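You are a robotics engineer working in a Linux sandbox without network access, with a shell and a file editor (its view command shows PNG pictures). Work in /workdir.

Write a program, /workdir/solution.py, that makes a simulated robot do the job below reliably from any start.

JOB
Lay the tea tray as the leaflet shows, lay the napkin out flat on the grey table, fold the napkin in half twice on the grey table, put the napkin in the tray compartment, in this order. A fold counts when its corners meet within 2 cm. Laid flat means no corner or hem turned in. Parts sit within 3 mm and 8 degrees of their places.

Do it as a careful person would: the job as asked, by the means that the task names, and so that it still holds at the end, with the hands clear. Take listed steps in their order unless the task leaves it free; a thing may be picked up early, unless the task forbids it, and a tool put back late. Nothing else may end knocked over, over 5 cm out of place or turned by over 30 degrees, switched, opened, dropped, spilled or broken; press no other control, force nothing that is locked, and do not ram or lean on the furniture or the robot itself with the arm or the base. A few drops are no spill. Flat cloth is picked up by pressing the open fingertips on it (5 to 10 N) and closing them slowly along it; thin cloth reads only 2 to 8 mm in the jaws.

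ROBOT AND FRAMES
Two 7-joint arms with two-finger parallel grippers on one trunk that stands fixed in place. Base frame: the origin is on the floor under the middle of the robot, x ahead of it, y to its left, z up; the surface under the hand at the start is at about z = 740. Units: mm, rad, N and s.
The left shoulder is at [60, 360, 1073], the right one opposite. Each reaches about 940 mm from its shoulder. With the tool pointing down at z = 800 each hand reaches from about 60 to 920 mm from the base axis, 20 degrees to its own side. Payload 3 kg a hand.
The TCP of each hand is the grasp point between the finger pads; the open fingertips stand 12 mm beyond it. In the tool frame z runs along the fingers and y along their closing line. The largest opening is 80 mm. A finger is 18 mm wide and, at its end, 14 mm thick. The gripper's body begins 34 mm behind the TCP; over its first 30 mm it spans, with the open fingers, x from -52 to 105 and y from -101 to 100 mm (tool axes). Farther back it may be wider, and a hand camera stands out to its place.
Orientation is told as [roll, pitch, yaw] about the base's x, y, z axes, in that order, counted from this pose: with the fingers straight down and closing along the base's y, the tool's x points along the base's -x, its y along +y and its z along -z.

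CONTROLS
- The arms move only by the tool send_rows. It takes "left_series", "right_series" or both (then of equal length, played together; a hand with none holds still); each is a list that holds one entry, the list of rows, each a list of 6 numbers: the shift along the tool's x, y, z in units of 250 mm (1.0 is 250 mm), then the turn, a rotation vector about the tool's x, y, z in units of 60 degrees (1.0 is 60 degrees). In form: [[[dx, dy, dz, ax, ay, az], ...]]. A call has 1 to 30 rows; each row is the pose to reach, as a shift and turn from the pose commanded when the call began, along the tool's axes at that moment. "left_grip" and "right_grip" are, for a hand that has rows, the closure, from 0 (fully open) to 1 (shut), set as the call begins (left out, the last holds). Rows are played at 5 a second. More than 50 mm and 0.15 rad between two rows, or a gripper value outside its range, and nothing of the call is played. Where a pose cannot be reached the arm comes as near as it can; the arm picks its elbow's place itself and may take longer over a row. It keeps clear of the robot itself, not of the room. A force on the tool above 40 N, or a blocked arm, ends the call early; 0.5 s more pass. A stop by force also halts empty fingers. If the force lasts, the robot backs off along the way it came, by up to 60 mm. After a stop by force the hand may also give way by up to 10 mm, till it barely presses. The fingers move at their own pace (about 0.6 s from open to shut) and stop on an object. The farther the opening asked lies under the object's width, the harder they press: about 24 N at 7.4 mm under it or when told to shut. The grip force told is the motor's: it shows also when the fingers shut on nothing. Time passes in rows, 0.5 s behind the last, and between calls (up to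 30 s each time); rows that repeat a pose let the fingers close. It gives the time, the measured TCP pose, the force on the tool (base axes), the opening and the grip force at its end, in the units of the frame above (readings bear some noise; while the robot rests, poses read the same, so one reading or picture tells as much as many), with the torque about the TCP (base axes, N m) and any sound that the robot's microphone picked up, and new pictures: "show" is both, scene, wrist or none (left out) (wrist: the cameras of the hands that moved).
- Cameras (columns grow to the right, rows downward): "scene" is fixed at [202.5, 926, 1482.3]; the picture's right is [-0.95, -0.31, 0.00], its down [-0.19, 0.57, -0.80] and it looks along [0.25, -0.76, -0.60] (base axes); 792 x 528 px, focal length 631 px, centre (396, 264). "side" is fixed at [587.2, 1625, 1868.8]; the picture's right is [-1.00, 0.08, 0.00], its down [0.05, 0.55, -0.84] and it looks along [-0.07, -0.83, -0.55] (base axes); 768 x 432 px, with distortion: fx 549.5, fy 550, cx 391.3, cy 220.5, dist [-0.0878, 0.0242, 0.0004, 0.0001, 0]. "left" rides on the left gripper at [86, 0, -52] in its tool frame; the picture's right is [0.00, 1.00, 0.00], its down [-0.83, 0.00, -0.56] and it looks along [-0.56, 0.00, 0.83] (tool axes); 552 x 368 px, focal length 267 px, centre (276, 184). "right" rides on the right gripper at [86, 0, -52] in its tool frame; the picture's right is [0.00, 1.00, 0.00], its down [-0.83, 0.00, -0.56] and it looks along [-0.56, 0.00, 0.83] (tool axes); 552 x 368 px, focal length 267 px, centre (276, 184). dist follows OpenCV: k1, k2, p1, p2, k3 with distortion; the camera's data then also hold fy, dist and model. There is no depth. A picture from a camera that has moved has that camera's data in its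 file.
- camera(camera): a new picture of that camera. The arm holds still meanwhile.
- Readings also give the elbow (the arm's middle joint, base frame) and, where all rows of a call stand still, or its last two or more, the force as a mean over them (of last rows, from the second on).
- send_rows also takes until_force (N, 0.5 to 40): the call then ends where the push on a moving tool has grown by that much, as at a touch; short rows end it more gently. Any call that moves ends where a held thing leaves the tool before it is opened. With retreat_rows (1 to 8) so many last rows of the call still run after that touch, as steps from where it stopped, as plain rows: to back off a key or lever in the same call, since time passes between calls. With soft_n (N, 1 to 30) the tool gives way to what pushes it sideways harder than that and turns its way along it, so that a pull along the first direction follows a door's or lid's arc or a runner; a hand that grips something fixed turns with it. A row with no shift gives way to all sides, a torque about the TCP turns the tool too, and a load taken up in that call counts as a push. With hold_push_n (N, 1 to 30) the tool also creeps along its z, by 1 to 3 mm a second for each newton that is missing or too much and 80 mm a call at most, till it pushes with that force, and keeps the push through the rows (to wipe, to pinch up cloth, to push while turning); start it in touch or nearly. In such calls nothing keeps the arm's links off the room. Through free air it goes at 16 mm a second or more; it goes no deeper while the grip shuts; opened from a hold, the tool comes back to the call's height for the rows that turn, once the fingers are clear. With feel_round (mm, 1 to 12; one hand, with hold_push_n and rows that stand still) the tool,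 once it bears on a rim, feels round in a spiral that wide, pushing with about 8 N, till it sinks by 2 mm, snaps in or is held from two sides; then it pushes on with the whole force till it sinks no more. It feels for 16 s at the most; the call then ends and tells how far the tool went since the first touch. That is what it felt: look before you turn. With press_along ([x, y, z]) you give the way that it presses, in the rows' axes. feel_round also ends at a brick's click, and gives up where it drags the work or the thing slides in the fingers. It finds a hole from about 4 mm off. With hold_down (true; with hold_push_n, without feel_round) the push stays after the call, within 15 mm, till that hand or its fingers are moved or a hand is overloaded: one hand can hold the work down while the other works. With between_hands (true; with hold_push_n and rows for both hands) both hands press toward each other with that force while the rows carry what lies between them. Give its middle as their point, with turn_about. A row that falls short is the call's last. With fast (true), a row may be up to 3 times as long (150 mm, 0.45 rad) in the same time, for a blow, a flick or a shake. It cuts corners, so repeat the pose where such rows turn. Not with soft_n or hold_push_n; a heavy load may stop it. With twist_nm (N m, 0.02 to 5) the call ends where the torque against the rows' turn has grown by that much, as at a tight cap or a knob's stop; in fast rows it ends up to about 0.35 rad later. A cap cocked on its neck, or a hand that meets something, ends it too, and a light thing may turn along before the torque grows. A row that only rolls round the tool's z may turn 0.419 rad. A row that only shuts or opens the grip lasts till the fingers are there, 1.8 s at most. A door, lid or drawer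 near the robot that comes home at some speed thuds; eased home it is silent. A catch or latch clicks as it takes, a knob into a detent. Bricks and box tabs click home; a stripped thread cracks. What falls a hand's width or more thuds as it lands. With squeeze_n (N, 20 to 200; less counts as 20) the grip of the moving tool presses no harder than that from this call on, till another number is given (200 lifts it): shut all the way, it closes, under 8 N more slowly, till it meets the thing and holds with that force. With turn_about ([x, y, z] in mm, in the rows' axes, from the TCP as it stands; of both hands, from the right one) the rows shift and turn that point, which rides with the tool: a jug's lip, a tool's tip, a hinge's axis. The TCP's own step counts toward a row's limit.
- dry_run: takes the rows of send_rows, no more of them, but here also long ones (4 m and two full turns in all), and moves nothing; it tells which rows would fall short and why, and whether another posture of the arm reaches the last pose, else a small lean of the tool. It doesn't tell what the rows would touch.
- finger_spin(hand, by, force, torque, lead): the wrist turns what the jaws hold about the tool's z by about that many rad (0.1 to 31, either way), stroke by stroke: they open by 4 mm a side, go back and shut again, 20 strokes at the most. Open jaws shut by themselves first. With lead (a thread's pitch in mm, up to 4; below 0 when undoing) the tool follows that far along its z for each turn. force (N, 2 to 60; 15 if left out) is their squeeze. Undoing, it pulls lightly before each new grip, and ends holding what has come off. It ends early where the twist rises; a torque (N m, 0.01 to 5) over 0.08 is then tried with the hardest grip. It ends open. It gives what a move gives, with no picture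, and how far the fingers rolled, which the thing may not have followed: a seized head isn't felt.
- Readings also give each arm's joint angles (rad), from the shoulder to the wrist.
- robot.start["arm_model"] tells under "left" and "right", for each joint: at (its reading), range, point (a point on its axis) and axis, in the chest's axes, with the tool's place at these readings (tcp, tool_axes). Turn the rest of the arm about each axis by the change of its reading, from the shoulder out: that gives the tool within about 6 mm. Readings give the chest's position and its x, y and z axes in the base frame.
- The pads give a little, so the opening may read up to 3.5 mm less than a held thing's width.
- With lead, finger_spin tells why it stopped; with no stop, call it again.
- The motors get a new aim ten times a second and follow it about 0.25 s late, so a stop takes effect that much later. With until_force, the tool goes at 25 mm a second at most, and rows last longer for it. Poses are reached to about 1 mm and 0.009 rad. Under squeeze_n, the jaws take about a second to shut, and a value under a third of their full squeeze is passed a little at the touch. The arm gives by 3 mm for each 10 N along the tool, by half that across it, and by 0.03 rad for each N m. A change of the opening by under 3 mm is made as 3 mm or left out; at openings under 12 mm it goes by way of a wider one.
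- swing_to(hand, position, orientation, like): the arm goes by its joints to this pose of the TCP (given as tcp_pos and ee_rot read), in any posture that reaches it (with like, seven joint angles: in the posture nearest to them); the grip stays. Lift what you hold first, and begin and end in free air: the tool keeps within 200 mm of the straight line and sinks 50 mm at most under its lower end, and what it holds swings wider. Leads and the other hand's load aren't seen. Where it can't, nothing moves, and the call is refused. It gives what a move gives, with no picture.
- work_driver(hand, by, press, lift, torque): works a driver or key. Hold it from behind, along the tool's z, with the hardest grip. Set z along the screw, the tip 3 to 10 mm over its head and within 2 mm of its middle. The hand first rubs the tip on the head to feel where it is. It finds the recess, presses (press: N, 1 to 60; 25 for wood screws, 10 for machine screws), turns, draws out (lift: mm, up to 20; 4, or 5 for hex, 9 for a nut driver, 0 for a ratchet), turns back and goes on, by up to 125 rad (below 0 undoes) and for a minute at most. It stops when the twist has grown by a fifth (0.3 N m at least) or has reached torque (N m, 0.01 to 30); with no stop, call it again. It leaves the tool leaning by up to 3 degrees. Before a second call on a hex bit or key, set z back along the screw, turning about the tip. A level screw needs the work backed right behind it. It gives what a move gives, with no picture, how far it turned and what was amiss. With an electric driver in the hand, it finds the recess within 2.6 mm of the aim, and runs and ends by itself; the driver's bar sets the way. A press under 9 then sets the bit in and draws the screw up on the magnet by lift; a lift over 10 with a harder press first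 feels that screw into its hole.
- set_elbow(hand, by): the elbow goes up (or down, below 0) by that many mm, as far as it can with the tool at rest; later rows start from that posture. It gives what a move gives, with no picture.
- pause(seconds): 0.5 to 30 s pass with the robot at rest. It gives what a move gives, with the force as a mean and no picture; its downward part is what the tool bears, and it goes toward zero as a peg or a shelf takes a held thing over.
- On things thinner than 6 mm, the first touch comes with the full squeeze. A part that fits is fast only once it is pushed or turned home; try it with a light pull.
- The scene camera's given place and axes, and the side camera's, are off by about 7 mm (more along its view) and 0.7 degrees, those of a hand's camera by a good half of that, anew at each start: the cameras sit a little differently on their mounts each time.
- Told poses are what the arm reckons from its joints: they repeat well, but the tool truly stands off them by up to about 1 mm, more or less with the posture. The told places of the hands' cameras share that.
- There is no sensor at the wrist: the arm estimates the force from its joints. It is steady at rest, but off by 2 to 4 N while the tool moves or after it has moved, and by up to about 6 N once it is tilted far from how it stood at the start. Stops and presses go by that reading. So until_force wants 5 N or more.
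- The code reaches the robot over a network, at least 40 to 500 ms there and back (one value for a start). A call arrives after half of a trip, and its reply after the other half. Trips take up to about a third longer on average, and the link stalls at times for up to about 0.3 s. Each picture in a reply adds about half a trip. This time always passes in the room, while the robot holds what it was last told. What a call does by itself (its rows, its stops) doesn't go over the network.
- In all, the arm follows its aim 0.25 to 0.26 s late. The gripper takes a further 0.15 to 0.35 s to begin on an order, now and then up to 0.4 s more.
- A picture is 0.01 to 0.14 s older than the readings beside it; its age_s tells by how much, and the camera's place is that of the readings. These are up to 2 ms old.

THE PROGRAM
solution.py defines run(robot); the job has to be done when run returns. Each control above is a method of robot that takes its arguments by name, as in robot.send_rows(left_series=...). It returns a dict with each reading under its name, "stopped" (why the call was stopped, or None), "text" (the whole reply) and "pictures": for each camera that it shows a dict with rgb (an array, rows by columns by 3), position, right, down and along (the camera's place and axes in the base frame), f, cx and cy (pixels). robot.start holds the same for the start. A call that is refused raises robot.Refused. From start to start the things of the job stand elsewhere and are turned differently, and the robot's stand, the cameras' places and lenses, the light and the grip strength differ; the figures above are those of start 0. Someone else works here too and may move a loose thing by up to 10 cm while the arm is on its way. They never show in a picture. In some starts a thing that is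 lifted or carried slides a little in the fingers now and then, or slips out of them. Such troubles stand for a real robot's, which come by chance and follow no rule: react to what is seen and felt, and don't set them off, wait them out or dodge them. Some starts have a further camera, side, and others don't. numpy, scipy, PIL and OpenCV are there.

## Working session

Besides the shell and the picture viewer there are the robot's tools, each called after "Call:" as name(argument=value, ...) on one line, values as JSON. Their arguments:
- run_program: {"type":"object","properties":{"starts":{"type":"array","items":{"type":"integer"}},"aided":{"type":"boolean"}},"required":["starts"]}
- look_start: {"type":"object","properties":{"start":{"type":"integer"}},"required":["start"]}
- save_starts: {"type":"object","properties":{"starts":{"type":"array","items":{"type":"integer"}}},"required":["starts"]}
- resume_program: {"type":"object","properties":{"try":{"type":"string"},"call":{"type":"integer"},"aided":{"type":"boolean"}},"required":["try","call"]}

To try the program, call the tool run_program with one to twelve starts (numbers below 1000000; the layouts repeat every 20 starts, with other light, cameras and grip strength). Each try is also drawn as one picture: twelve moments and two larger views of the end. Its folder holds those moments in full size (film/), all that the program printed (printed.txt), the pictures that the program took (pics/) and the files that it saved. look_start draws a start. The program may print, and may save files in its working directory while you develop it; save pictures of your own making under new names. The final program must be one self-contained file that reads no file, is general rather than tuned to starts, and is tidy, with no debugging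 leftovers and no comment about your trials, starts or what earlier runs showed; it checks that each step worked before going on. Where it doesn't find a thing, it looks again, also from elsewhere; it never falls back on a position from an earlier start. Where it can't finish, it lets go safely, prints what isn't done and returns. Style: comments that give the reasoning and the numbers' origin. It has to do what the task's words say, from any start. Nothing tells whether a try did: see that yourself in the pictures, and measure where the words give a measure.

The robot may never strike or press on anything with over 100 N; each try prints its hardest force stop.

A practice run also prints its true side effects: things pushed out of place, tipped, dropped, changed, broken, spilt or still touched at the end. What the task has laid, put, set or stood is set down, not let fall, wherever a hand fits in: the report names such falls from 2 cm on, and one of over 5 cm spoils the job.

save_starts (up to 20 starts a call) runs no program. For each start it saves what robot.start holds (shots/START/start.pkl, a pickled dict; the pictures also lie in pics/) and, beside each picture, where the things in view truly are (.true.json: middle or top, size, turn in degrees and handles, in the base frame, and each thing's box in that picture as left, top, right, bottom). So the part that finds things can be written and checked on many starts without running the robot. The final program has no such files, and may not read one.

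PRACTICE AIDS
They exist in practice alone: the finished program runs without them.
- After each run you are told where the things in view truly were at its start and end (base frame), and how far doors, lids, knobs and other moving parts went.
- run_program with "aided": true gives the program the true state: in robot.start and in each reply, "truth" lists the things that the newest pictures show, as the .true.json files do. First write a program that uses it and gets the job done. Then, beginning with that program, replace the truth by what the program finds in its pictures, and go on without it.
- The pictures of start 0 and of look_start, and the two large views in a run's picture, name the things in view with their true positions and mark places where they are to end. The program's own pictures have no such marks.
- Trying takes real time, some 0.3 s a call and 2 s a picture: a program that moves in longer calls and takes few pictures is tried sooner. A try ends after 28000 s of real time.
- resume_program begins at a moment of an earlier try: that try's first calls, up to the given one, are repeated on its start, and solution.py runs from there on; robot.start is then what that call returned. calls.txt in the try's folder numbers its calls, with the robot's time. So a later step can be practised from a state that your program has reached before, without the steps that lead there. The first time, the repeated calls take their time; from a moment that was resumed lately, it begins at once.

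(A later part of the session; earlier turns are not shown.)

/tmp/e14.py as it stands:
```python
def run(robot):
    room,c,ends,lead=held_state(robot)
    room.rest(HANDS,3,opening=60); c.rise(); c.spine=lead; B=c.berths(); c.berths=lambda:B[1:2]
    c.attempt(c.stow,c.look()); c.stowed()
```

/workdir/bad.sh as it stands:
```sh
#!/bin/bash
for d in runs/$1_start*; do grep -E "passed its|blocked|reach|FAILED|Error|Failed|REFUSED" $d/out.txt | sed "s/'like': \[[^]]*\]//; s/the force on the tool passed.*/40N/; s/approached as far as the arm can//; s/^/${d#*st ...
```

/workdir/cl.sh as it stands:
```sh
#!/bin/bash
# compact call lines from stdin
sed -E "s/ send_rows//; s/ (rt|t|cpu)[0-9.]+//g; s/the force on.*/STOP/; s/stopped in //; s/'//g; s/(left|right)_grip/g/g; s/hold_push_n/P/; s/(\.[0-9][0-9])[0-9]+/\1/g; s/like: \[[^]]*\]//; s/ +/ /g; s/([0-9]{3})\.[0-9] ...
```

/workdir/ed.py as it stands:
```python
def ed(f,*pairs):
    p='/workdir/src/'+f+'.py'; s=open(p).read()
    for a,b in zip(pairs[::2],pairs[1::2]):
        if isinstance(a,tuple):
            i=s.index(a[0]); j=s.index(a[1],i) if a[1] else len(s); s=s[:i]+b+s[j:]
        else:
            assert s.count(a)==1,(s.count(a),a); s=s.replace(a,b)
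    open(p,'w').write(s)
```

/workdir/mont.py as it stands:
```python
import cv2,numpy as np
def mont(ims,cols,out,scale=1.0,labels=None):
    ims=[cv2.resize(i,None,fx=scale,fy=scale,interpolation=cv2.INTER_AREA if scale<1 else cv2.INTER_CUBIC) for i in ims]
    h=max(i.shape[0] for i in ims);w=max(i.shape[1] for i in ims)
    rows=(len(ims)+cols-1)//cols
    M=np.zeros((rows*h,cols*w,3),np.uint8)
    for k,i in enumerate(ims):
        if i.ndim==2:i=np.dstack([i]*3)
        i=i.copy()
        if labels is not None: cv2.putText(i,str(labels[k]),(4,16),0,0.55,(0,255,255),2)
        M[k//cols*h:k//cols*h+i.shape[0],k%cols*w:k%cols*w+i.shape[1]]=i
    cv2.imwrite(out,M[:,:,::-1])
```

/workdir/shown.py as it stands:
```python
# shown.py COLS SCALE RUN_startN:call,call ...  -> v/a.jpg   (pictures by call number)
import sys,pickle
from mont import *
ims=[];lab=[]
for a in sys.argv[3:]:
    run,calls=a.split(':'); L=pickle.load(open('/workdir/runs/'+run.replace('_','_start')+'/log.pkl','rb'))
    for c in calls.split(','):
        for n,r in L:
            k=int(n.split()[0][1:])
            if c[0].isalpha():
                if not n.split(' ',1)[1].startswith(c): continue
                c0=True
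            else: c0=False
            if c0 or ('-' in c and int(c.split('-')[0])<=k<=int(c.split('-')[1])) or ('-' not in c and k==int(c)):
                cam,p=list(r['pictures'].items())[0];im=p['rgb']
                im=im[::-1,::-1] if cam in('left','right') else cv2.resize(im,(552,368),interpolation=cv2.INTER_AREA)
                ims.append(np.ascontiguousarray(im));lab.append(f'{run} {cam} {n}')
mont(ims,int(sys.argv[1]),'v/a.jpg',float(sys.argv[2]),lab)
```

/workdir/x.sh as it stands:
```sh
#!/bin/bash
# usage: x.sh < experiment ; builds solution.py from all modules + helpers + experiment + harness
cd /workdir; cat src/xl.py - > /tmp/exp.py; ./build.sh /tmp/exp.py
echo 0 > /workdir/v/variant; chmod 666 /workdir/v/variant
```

View /workdir/v/a.jpg

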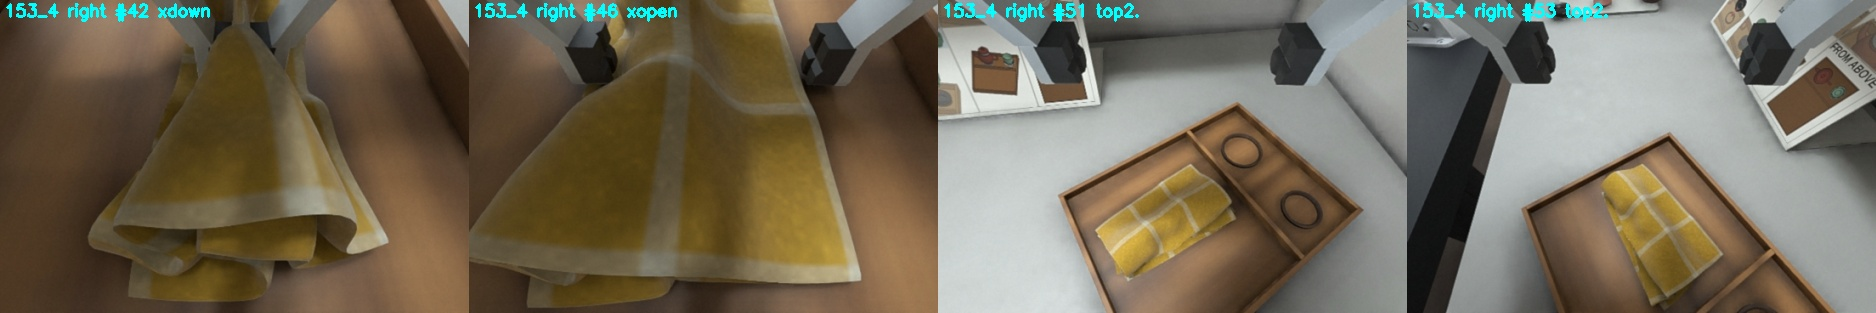

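```bash
cd /workdir && python3 - <<'EOF'
from ed import ed
ed('cloth','[(-75, 230), (-60, 85), (0, 56)], [(42, 56), (28, 32), (12, 14), (3, 6), (25, 5)]','[(-75, 230), (-62, 85)], [(-10, 56), (4, 45), (18, 30), (6, 14), (-3, 6), (27, 5)]','OVER_RIM = 58.0','OVER_RIM = 57.0')
EOF
sed -i 's/; B=c.berths(); c.berths=lambda:B\[1:2\]//' /tmp/e14.py; cat /tmp/common.py /tmp/e14.py | ./x.sh
```

```text
2339 solution.py
```

Call:
resume_program(try="129_start4", call=188, aided=true)

```text
start 4: the program ran to its end; ended at 468 s after 53 calls; force stops 0; side effects: none; picture: runs/154_start4/film.png
truly, at the start (base frame, mm): tea tray middle [487.0, -267.0, 752.0], turned -155.0 degrees; clay teapot middle [574.0, 445.0, 779.0], turned -70.0 degrees; tea infuser middle [434.0, 510.0, 773.0], turned -89.0 degrees; teapot lid middle [435.0, 426.0, 763.0], turned -89.0 degrees; cup saucer middle [319.0, 388.0, 756.0], turned 29.0 degrees; tea cup middle [351.0, 514.0, 769.0], turned -89.0 degrees; napkin middle [508.0, 66.0, 761.0], its own corners [[414.0, 42.0, 741.0], [453.0, 141.0, 741.0], [524.0, 125.0, 743.0], [541.0, -47.0, 741.0]], 28% lying open; grey table top [585.0, 58.0, 740.0], turned 90.0 degrees; tray compartment top [464.0, -217.0, 748.0], turned -155.0 degrees; leaflet middle [809.0, 93.0, 873.0], turned -90.0 degrees
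truly, at the end (base frame, mm): tea tray middle [487.0, -267.0, 752.0], turned -155.0 degrees; clay teapot middle [574.0, 445.0, 779.0], turned -70.0 degrees; tea infuser middle [434.0, 510.0, 773.0], turned -89.0 degrees; teapot lid middle [435.0, 426.0, 763.0], turned -89.0 degrees; cup saucer middle [319.0, 388.0, 756.0], turned 29.0 degrees; tea cup middle [351.0, 514.0, 769.0], turned -89.0 degrees; napkin middle [450.0, -219.0, 751.0], its own corners [[484.0, -113.0, 749.0], [484.0, -117.0, 751.0], [498.0, -122.0, 754.0], [494.0, -124.0, 749.0]], 26% lying open; grey table top [585.0, 58.0, 740.0], turned 90.0 degrees; tray compartment top [464.0, -217.0, 748.0], turned -155.0 degrees; white parts board middle [449.0, 469.0, 744.0], turned -89.0 degrees
```

```bash
cd /workdir; grep -vE '^  #|^SEE|^MOUNT|^NAP' runs/154_start4/out.txt | cut -c1-150; ./bad.sh 154; python3 shown.py 4 0.85 154_4:xdown 154_4:xopen 154_4:top2. 151_89:shut 151_87:shut
```

```text
PLACE [528. 116.] 27.5
REL back [7, 2, 3, -12] side [-4, -4, 4, 4] max 21 top 760 open 0.26

SWIVEL 0.9 None
REL back [6, 3, 3, -12] side [-4, -4, 4, 4] max 20 top 760 open 0.26

STOW True right [507.   47.3] [ 459.  -242.5]
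PIC lift w 3.6 REL back [9, 4, -1, -13] side [-2, -3, -1, 6] max 23 top 799 open 0.17
PIC hang w 3.6 REL back [9, 5, 0, -13] side [-2, -2, -1, 6] max 23 top 807 open 0.16
None PIC xdown w 3.6 REL back [8, 6, -8, -6] side [-2, -3, 4, 1] max 19 top 800 open 0.18
PIC xopen w 79.6 REL back [8, 5, -6, -6] side [-3, -4, 6, 1] max 18 top 767 open 0.26
REL back [8, 4, -6, -6] side [-3, -4, 6, 1] max 17 top 766 open 0.26
 SIZE [172.  173.7]
```

View /workdir/v/a.jpg

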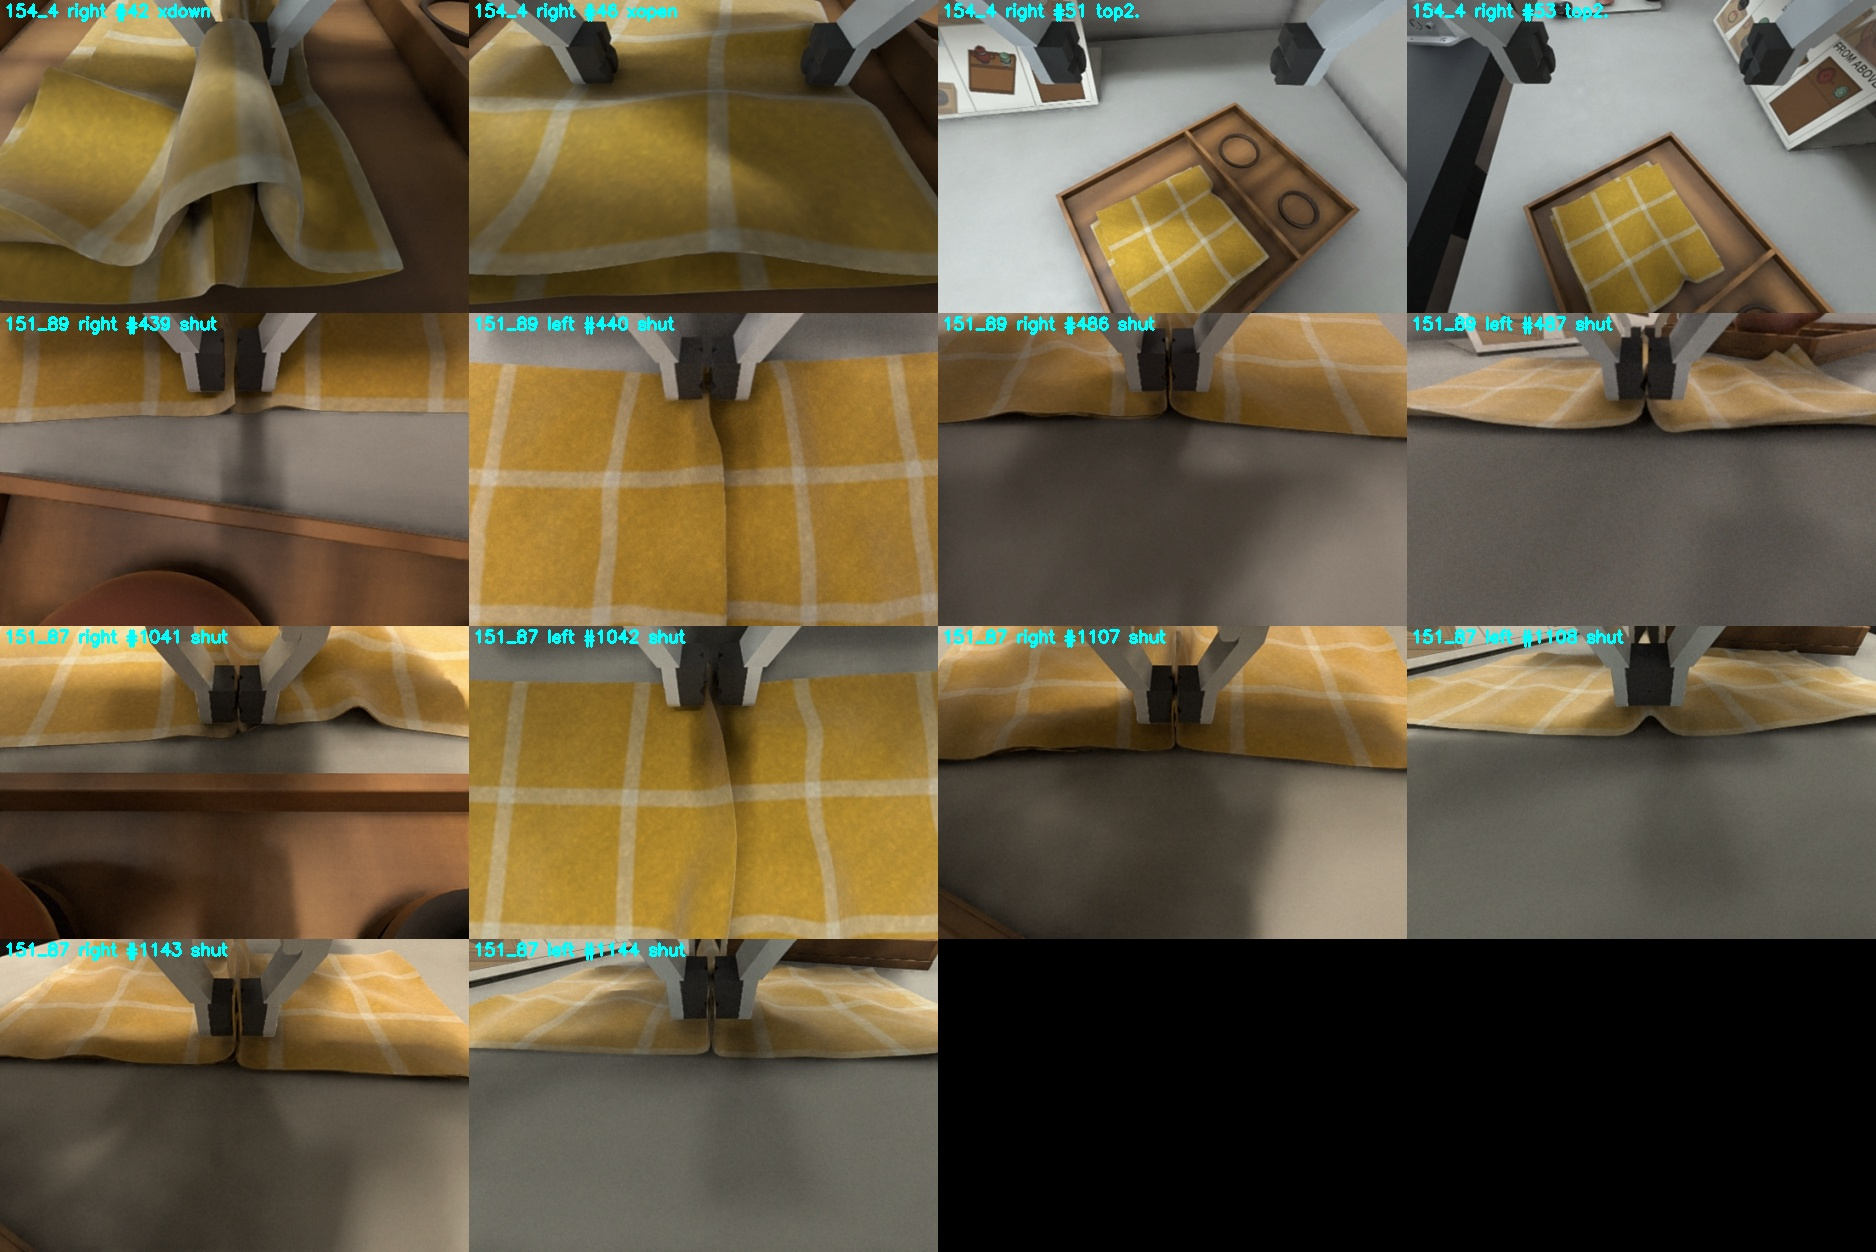

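```bash
cd /workdir; for s in 89 87 72 86; do grep -E '^(NAP|FOLD|SHUT|PLACE)' runs/151_start$s/out.txt | grep -A7 -B1 '^FOLD 1' | cut -c1-140; grep PLACE runs/151_start$s/out.txt | tail -1; done; a=$(grep -n '^FOLD 2' runs/151_start89/out.txt | cut -d: -f1); sed -n "$((a+8)),$((a+26))p" runs/151_start89/out.txt | ./cl.sh 190;  a=$(grep -n '^FOLD 2' runs/151_start87/out.txt | head -1| cut -d: -f1); sed -n "$((a+6)),$((a+22))p" runs/151_start87/out.txt | ./cl.sh 190; python3 shown.py 4 0.85 151_89:top8. 151_87:top38.
```

```text
NAP [[387, 40, 741], [392, 356, 741], [713, 358, 744], [708, 41, 742]] 0.95 748.0 [316. 321. 317. 321.] 
FOLD 1 lean [np.float64(0.5), np.float64(0.5)] -0.9 0 0 20 60
SHUT0 [165, 162, -159, -156]
SHUT ['r', 'l'] off [-1.3, -2.2] w [5.2, 3.8] draw [-18, -19, 22, 17] lat [2, -3, -9, 0]
NAP [[458, 16, 775], [696, 206, 741], [705, 212, 743], [467, 15, 777]] 0.5 777.0 [306.4  11.  310.8   9.3] 
FOLD 2 lean [np.float64(0.36), np.float64(0.0)] len 138
SHUT0 [150, -153, -164, 144]
SHUT ['r', 'l'] off [0.2, 1.0] w [2.6, 2.0] draw [-13, 24, 31, -17] lat [18, 7, 13, 23]
NAP [[584, 92, 741], [556, 68, 743], [548, 53, 742], [549, 70, 741]] 0.28 759.0 [36.9 17.  17.1 41.3] 
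PLACE [552. 200.] 27.3
NAP [[280, 74, 741], [286, 399, 741], [606, 406, 743], [604, 81, 741]] 0.97 748.0 [325.1 320.1 325.  324.1] 
FOLD 1 lean [np.float64(0.5), np.float64(0.13)] -1.16 0 0 20 40
SHUT0 [166, 158, -162, -158]
SHUT ['r', 'l'] off [-0.8, -1.9] w [2.0, 5.8] draw [-21, -18, 14, 29] lat [2, 0, -1, 2]
NAP [[332, 78, 744], [634, 198, 741], [642, 195, 741], [341, 78, 744]] 0.51 752.0 [325.    8.5 323.    9. ] 
FOLD 2 lean [np.float64(0.28), np.float64(0.0)] len 142
SHUT0 [169, -156, -162, 161]
SHUT ['r', 'l'] off [1.1, 1.2] w [2.3, 0.0] draw [-20, 25, 29, -29] lat [18, 13, 15, 19]
NAP [[335, 69, 745], [632, 194, 741], [637, 191, 741], [353, 70, 744]] 0.51 758.0 [322.3   5.8 308.7  18.1] 
PLACE [444. 242.] 29.2
NAP [[363, 93, 741], [363, 417, 741], [685, 425, 744], [689, 99, 741]] 0.99 746.0 [324.  322.1 326.  326.1] 
FOLD 1 lean [np.float64(0.5), np.float64(0.28)] -1.1 0 0 20 40
SHUT0 [166, 161, -161, -160]
SHUT ['r', 'l'] off [-1.1, -1.6] w [5.2, 5.2] draw [-20, -20, 16, 18] lat [1, -1, -1, 1]
NAP [[391, 86, 741], [682, 233, 742], [688, 227, 745], [396, 83, 741]] 0.51 752.0 [326.    9.  325.6   5.8] 
FOLD 2 lean [np.float64(0.36), np.float64(0.0)] len 141
SHUT0 [166, -160, -163, 163]
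SHUT ['r', 'l'] off [0.6, 1.4] w [2.6, 2.6] draw [-23, 17, 27, -26] lat [-1, -8, -3, -2]
NAP [[552, 144, 744], [552, 145, 746], [546, 131, 749], [535, 133, 744]] 0.26 763.0 [ 2.2 15.5 12.2 20.2] 
PLACE [528. 260.] 24.7
NAP [[319, -42, 741], [337, 279, 741], [654, 266, 741], [644, -48, 741]] 0.98 752.0 [321.5 317.3 314.2 325.1] 
FOLD 1 lean [np.float64(0.5), np.float64(0.5)] -1.1 0 0 20 40
SHUT0 [168, 161, -156, -157]
SHUT ['r', 'l'] off [-0.5, -1.5] w [1.9, 2.8] draw [-21, -23, 13, 21] lat [2, -1, -2, 3]
NAP [[341, -51, 741], [635, 88, 741], [633, 80, 742], [349, -51, 742]] 0.51 754.0 [325.2   8.3 312.8   8.1] 
FOLD 2 lean [np.float64(0.36), np.float64(0.0)] len 140
SHUT0 [167, -158, -153, 160]
SHUT ['r', 'l'] off [0.7, 1.5] w [2.8, 2.5] draw [-29, 25, 25, -29] lat [4, -1, -2, 0]
NAP [[495, -5, 741], [496, -6, 742], [489, -13, 742], [478, -10, 741]] 0.26 762.0 [ 1.7  9.9 11.4 17.7] 
PLACE [486. 116.] 28.2
 #474 L[480,205,756.0][0.0,-0.36,-0.8] w42.9 F[-0.8,-1.6,4.2] R[580,105,754.1][-0.0,-0.0,2.35] w42.9 F[1.1,-1.1,7.6] 
 #475 {P: 15.0} L[482,204,756.0][0.0,-0.36,-0.8] w42.9 F[-3.26,0.05,12.01] R[580,105,754.0][-0.0,-0.0,2.35] w42.9 F[0.13,-1.83,12.92] 
 #476 {P: 15.0} L[482,204,755.9][0.0,-0.36,-0.8] w42.9 F[-1.94,0.6,15.05] R[580,105,754.0][-0.0,-0.0,2.35] w42.9 F[-0.25,-2.16,14.85] 
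 #477 {g: 0.63, g: 0.63, P: 15.0} L[482,205,756.0][0.0,-0.36,-0.8] w28.4 F[-1.78,-0.2,15.56] R[580,105,754.0][-0.0,-0.0,2.35] w29.0 F[0.39,-2.43,15.75] 
 #478 L[481,204,764.2][0.0,-0.36,-0.8] w28.1 F[0.4,-0.5,-1.8] R[579,105,760.7][-0.0,-0.0,2.35] w28.4 F[1.9,1.1,0.4] 
 #479 {g: 0.19, g: 0.19} L[482,204,764.3][0.0,-0.36,-0.8] w64.1 F[0.28,-0.3,-2.56] R[579,105,760.7][-0.0,-0.0,2.35] w63.5 F[1.77,1.04,0.53] 
 #480 L[481,206,756.1][0.0,-0.36,-0.8] w64.1 F[0.1,-2.6,4.0] R[579,105,754.2][0.0,-0.0,2.35] w63.5 F[0.4,0.3,7.4] 
 #481 {P: 15.0} L[481,205,755.9][0.0,-0.36,-0.8] w64.1 F[-2.36,-0.35,12.74] R[579,105,754.0][0.0,-0.0,2.35] w63.5 F[-0.18,-0.75,13.42] 
 #482 {g: 0.62, g: 0.62, P: 15.0} L[482,204,755.8][0.0,-0.36,-0.8] w29.0 F[-1.76,-1.41,16.07] R[580,105,753.9][0.0,0.0,2.35] w29.0 F[0.18,-0.35,15.31] 
 #483 L[481,204,763.3][0.0,-0.36,-0.8] w28.7 F[0.7,-0.3,-1.4] R[578,104,760.1][0.0,0.0,2.35] w28.7 F[1.5,0.2,-0.4] 
 #484 L[481,205,767.1][0.0,-0.36,-0.8] w28.7 F[0.5,-0.1,-0.6] R[580,105,765.3][-0.0,0.0,2.35] w28.7 F[-0.2,-0.3,1.1] 
 #485 {g: 1.0, g: 1.0} L[481,205,767.2][0.0,-0.36,-0.8] w2.0 F[0.6,-0.29,-0.51] R[580,105,765.5][-0.0,0.0,2.34] w2.6 F[-0.52,-0.13,1.21] 
 #486 camera {camera: right} 
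 #487 camera {camera: left} 
SHUT0 [150, -153, -164, 144]
SHUT [r, l] off [0.2, 1.0] w [2.6, 2.0] draw [-13, 24, 31, -17] lat [18, 7, 13, 23]
 #488 L[480,206,785.8][0.0,-0.36,-0.8] w2.0 F[0.4,-2.5,-1.2] R[578,104,783.0][0.0,0.0,2.34] w2.6 F[2.1,-1.2,2.5] 
 #489 camera {camera: right} 
PIC lift w 2.6 REL1 [9, 12] [2, 8]
 #1075 {g: 0.46, g: 0.46} L[431,277,759.2][0.01,-0.28,-1.17] w43.0 F[-0.2,0.0,-0.9] R[487,145,758.6][-0.0,-0.0,1.97] w42.8 F[-0.8,0.7,-0.9] 
 #1076 {g: 0.46, g: 0.46} L[432,277,759.3][0.01,-0.28,-1.17] w43.0 F[0.1,0.21,-1.42] R[487,145,758.3][-0.0,-0.0,1.97] w42.8 F[0.15,0.38,-0.88] 
 #1077 L[431,277,755.3][-0.0,-0.28,-1.17] w43.0 F[0.9,0.1,1.2] R[488,145,754.2][-0.0,-0.0,1.97] w43.0 F[-0.1,0.1,5.4] 
 #1078 {P: 15.0} L[431,277,755.3][-0.0,-0.27,-1.17] w43.1 F[-1.57,1.14,11.71] R[488,145,754.4][0.0,-0.0,1.97] w42.8 F[-1.2,0.36,9.58] row 3 (left hand): STOP
 #1079 {P: 15.0} L[432,277,755.9][0.0,-0.27,-1.18] w43.0 F[-1.37,1.14,12.31] R[489,146,754.4][0.0,-0.0,1.97] w42.8 F[-0.96,-0.46,10.19] row 3 (left hand): STOP
 #1080 {P: 15.0} L[433,278,755.9][-0.0,-0.26,-1.18] w43.0 F[-1.0,1.19,11.73] R[490,148,754.8][0.0,-0.0,1.97] w42.8 F[-0.61,0.02,6.63] row 3 (left hand): STOP
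 #1081 {g: 0.63, g: 0.63, P: 15.0} L[433,278,755.7][-0.0,-0.26,-1.18] w28.1 F[-0.4,-0.9,-1.8] R[491,149,754.7][0.0,-0.0,1.97] w27.8 F[1.9,0.7,1.4] row 1 (left hand): STOP
 #1082 L[432,278,755.5][0.0,-0.28,-1.17] w27.8 F[2.8,-1.9,3.6] R[487,145,754.1][-0.0,-0.0,1.97] w27.8 F[0.2,2.6,4.8] 
 #1083 {P: 15.0} L[433,278,756.0][0.0,-0.28,-1.17] w28.1 F[-1.13,1.46,12.99] R[488,146,754.6][-0.0,-0.0,1.97] w27.8 F[-0.79,1.43,9.26] row 3 (left hand): STOP
 #1084 {P: 15.0} L[433,279,755.4][-0.0,-0.27,-1.17] w28.1 F[-1.51,1.11,11.5] R[489,147,754.5][-0.0,-0.0,1.97] w27.8 F[-0.94,-0.74,6.98] row 3 (left hand): STOP
 #1085 {P: 15.0} L[434,279,755.4][0.0,-0.27,-1.17] w28.1 F[-0.79,0.38,6.75] R[490,149,754.7][-0.0,-0.0,1.97] w27.8 F[-1.72,-0.27,9.75] row 3 (left hand): STOP
 #1086 {g: 0.63, g: 0.63, P: 15.0} L[435,279,755.4][0.0,-0.28,-1.17] w28.1 F[-1.35,1.87,9.22] R[491,149,754.5][-0.0,-0.0,1.97] w27.8 F[-1.32,0.47,5.83] row 2 (left hand): STOP
 #1087 L[433,278,755.3][0.0,-0.28,-1.17] w27.8 F[2.5,0.7,5.0] R[488,146,754.4][-0.0,-0.01,1.97] w27.8 F[0.5,3.0,5.0] 
 #1088 {P: 15.0} L[432,278,755.1][-0.0,-0.27,-1.17] w28.1 F[0.86,1.44,13.59] R[488,146,754.6][-0.0,-0.01,1.97] w27.8 F[-0.42,2.52,11.16] row 3 (left hand): STOP
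 #1089 {P: 15.0} L[432,278,755.3][-0.0,-0.27,-1.17] w28.1 F[-1.22,0.6,10.27] R[489,147,754.5][-0.0,-0.01,1.97] w27.8 F[-1.49,-0.61,8.65] row 3 (left hand): STOP
 #1090 {P: 15.0} L[433,278,755.1][0.0,-0.27,-1.18] w28.2 F[-0.97,1.15,12.61] R[490,148,754.2][-0.0,-0.01,1.97] w28.0 F[-1.11,-0.38,12.04] 
 #1091 {g: 0.63, g: 0.63, P: 15.0} L[434,278,755.1][0.0,-0.27,-1.18] w28.3 F[-1.01,0.95,16.96] R[490,148,754.2][-0.0,-0.01,1.97] w28.0 F[-0.7,-0.83,14.9] 
```

View /workdir/v/a.jpg

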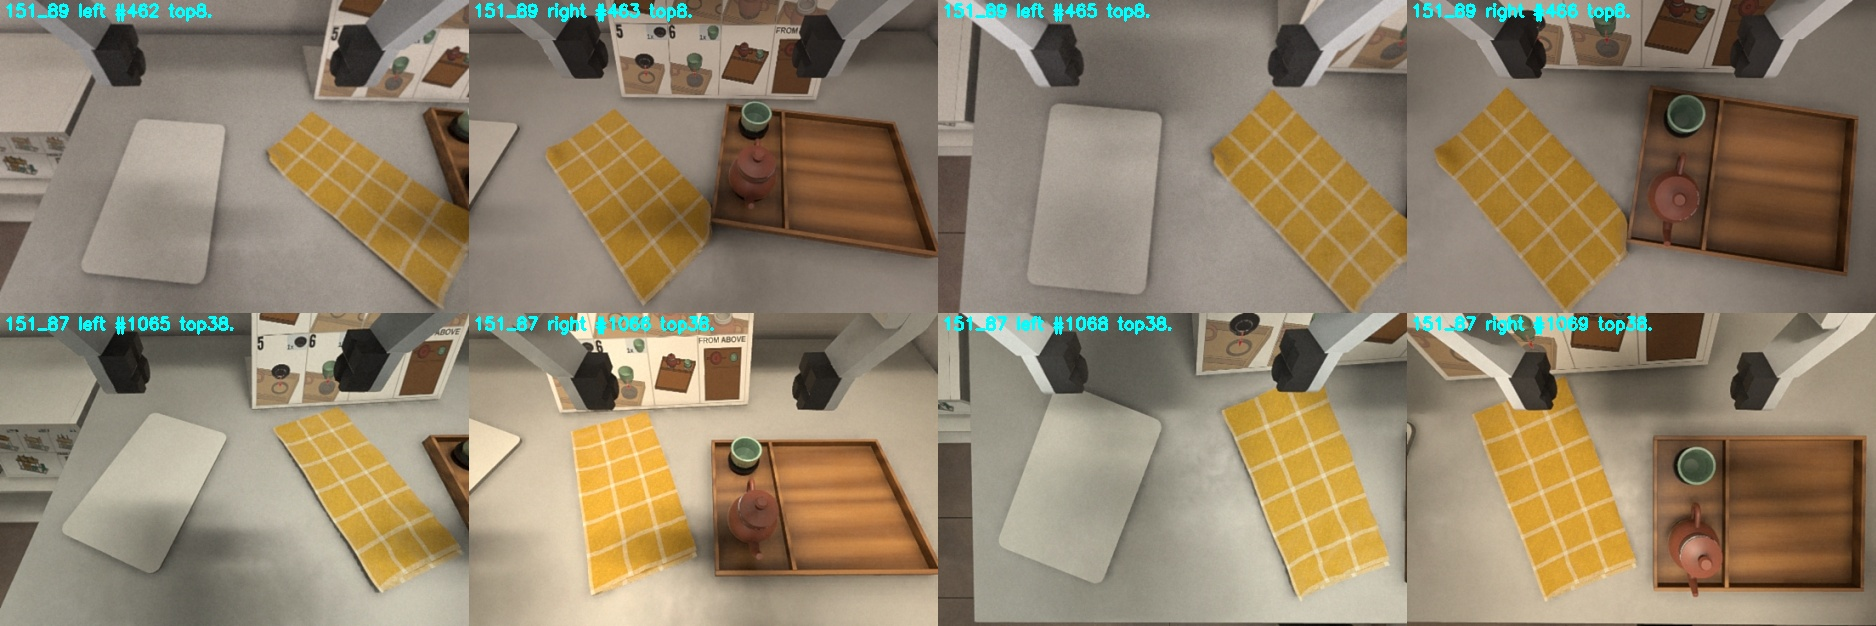

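```bash
cd /workdir && wc -l src/*.py && grep -n "def " src/cloth.py
```

```text
   651 src/cloth.py
   144 src/cloth_eye.py
   215 src/core.py
    88 src/dev.py
    28 src/job.py
   298 src/parts.py
   289 src/room.py
   328 src/see.py
   243 src/things.py
    23 src/x0.py
    84 src/x1.py
    27 src/xl.py
  2418 total
31:def touching(spot, yaw, lean):
37:def hovering(hand, point, yaw, lean):
45:def fingertips(pose):
49:def swung(arm, angle):
54:def stroke(spot, shift, yaws=ANY_YAW, twist=0.0, height=0.0):
58:def quarter_turn(spot, middle, sense):
64:def facing(way):
69:def hoist(spots, lead, twist, goal, landing, rise=165):
82:    def __init__(self, room):
89:    def choose_place(self, with_board=True):
102:    def look(self):
118:    def go(self, goals, opening):
123:        def crowding(legs):
136:    def postures(self, hand, task, opening, lean, obstacles):
149:    def stance(self, tasks, opening, leans=(0.5, 0.5), apart=ARMS_APART, mind_board=True):
175:    def approach(self, paths, opening):
181:    def press(self, paths, push):
191:    def gather(self, paths, opening, push):
197:    def pinch(self, paths, opening, push=PUSH):
201:    def pinch_double(self, paths):
211:    def rise(self):
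217:    def attempt(self, action, *arguments):
226:    def withdraw(self):
233:    def clear_tray(self):
248:    def make_room(self):
258:    def push_board(self, goal):
273:    def return_board(self):
283:    def slide(self, paths, step):
292:    def remainder(self, paths):
296:    def drag(self, paths, opening):
301:    def scrape(self, paths, opening):
315:    def skim(self, paths, opening):
320:    def tweak(self, paths, opening):
326:    def unfurl(self, paths, opening):
334:    def pulls(self, sheet):
365:    def tows(self, sheet):
373:    def remedies(self, sheet, flaws, stalled):
419:    def spread(self):
465:    def carry(self, paths, opening):
478:    def smooth(self, poses, opening):
484:    def first_fold(self, sheet):
517:    def plan_second(self, ends):
527:    def second_fold(self, sheet):
548:    def knock_up(self, sheet):
569:    def berths(self):
575:    def tows_to_tray(self, crease, lead):
593:    def plan_tow(self, sheet, turns):
600:    def plan_lift(self, crease, lead):
608:    def stow(self, sheet):
626:    def stowed(self):
639:    def fold_and_stow(self):
```

```bash
cd /workdir && cat /tmp/f7.py && cat final.py && cat build.sh
```

```text
s=open('/workdir/feas.py').read().split('with Pool')[0]
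s=''.join(l for l in s.splitlines(True) if "o+=' T'" not in l); exec(s)
import time,sys
for L in map(int,sys.argv[1:]):
    t=time.time(); print(one(L),int(time.time()-t),flush=True)
# final.py : writes the clean solution.py from src/
import re,ast
s=''.join(open('/workdir/src/%s.py'%m).read() for m in 'core see things room parts cloth_eye cloth job'.split())
s=''.join(l for l in s.splitlines(True) if not l.strip().startswith('dbg('))
s=s.replace("except Failed as failure:\n            pass","except Failed:\n            pass")
assert not re.search(r'dbg|SPY|VARIANT',s)
open('/workdir/solution.py','w').write(s); t=ast.parse(s)
names=[n.id for n in ast.walk(t) if isinstance(n,ast.Name) and isinstance(n.ctx,ast.Load)]+[n.attr for n in ast.walk(t) if isinstance(n,ast.Attribute) and isinstance(n.ctx,ast.Load)]
defs=[n.name for n in ast.walk(t) if isinstance(n,(ast.FunctionDef,ast.ClassDef))]+[n.id for n in ast.walk(t) if isinstance(n,ast.Name) and isinstance(n.ctx,ast.Store)]+[n.attr for n in ast.walk(t) if isinstance(n,ast.Attribute) and isinstance(n.ctx,ast.Store)]
print(len(s.splitlines()),'lines; unused:',sorted(set(defs)-set(names)-{'_','run','__init__'}),'long:',sum(len(l)>140 for l in s.splitlines()))
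for f in ast.walk(t):
    if isinstance(f,ast.FunctionDef):
        ld={n.id for n in ast.walk(f) if isinstance(n,ast.Name) and isinstance(n.ctx,ast.Load)}
        un=({a.arg for a in f.args.args}|{n.id for n in ast.walk(f) if isinstance(n,ast.Name) and isinstance(n.ctx,ast.Store)})-ld-{'_','self'}
        if un: print(f.name,un)
#!/bin/bash
# build.sh [jobfile] : dev build with harness
cd /workdir; F=""; for m in core see things room parts cloth_eye cloth; do [ -f src/$m.py ] && F="$F src/$m.py"; done
cat $F ${1:-src/job.py} src/dev.py > solution.py && python3 -m py_compile solution.py && wc -l solution.py
```

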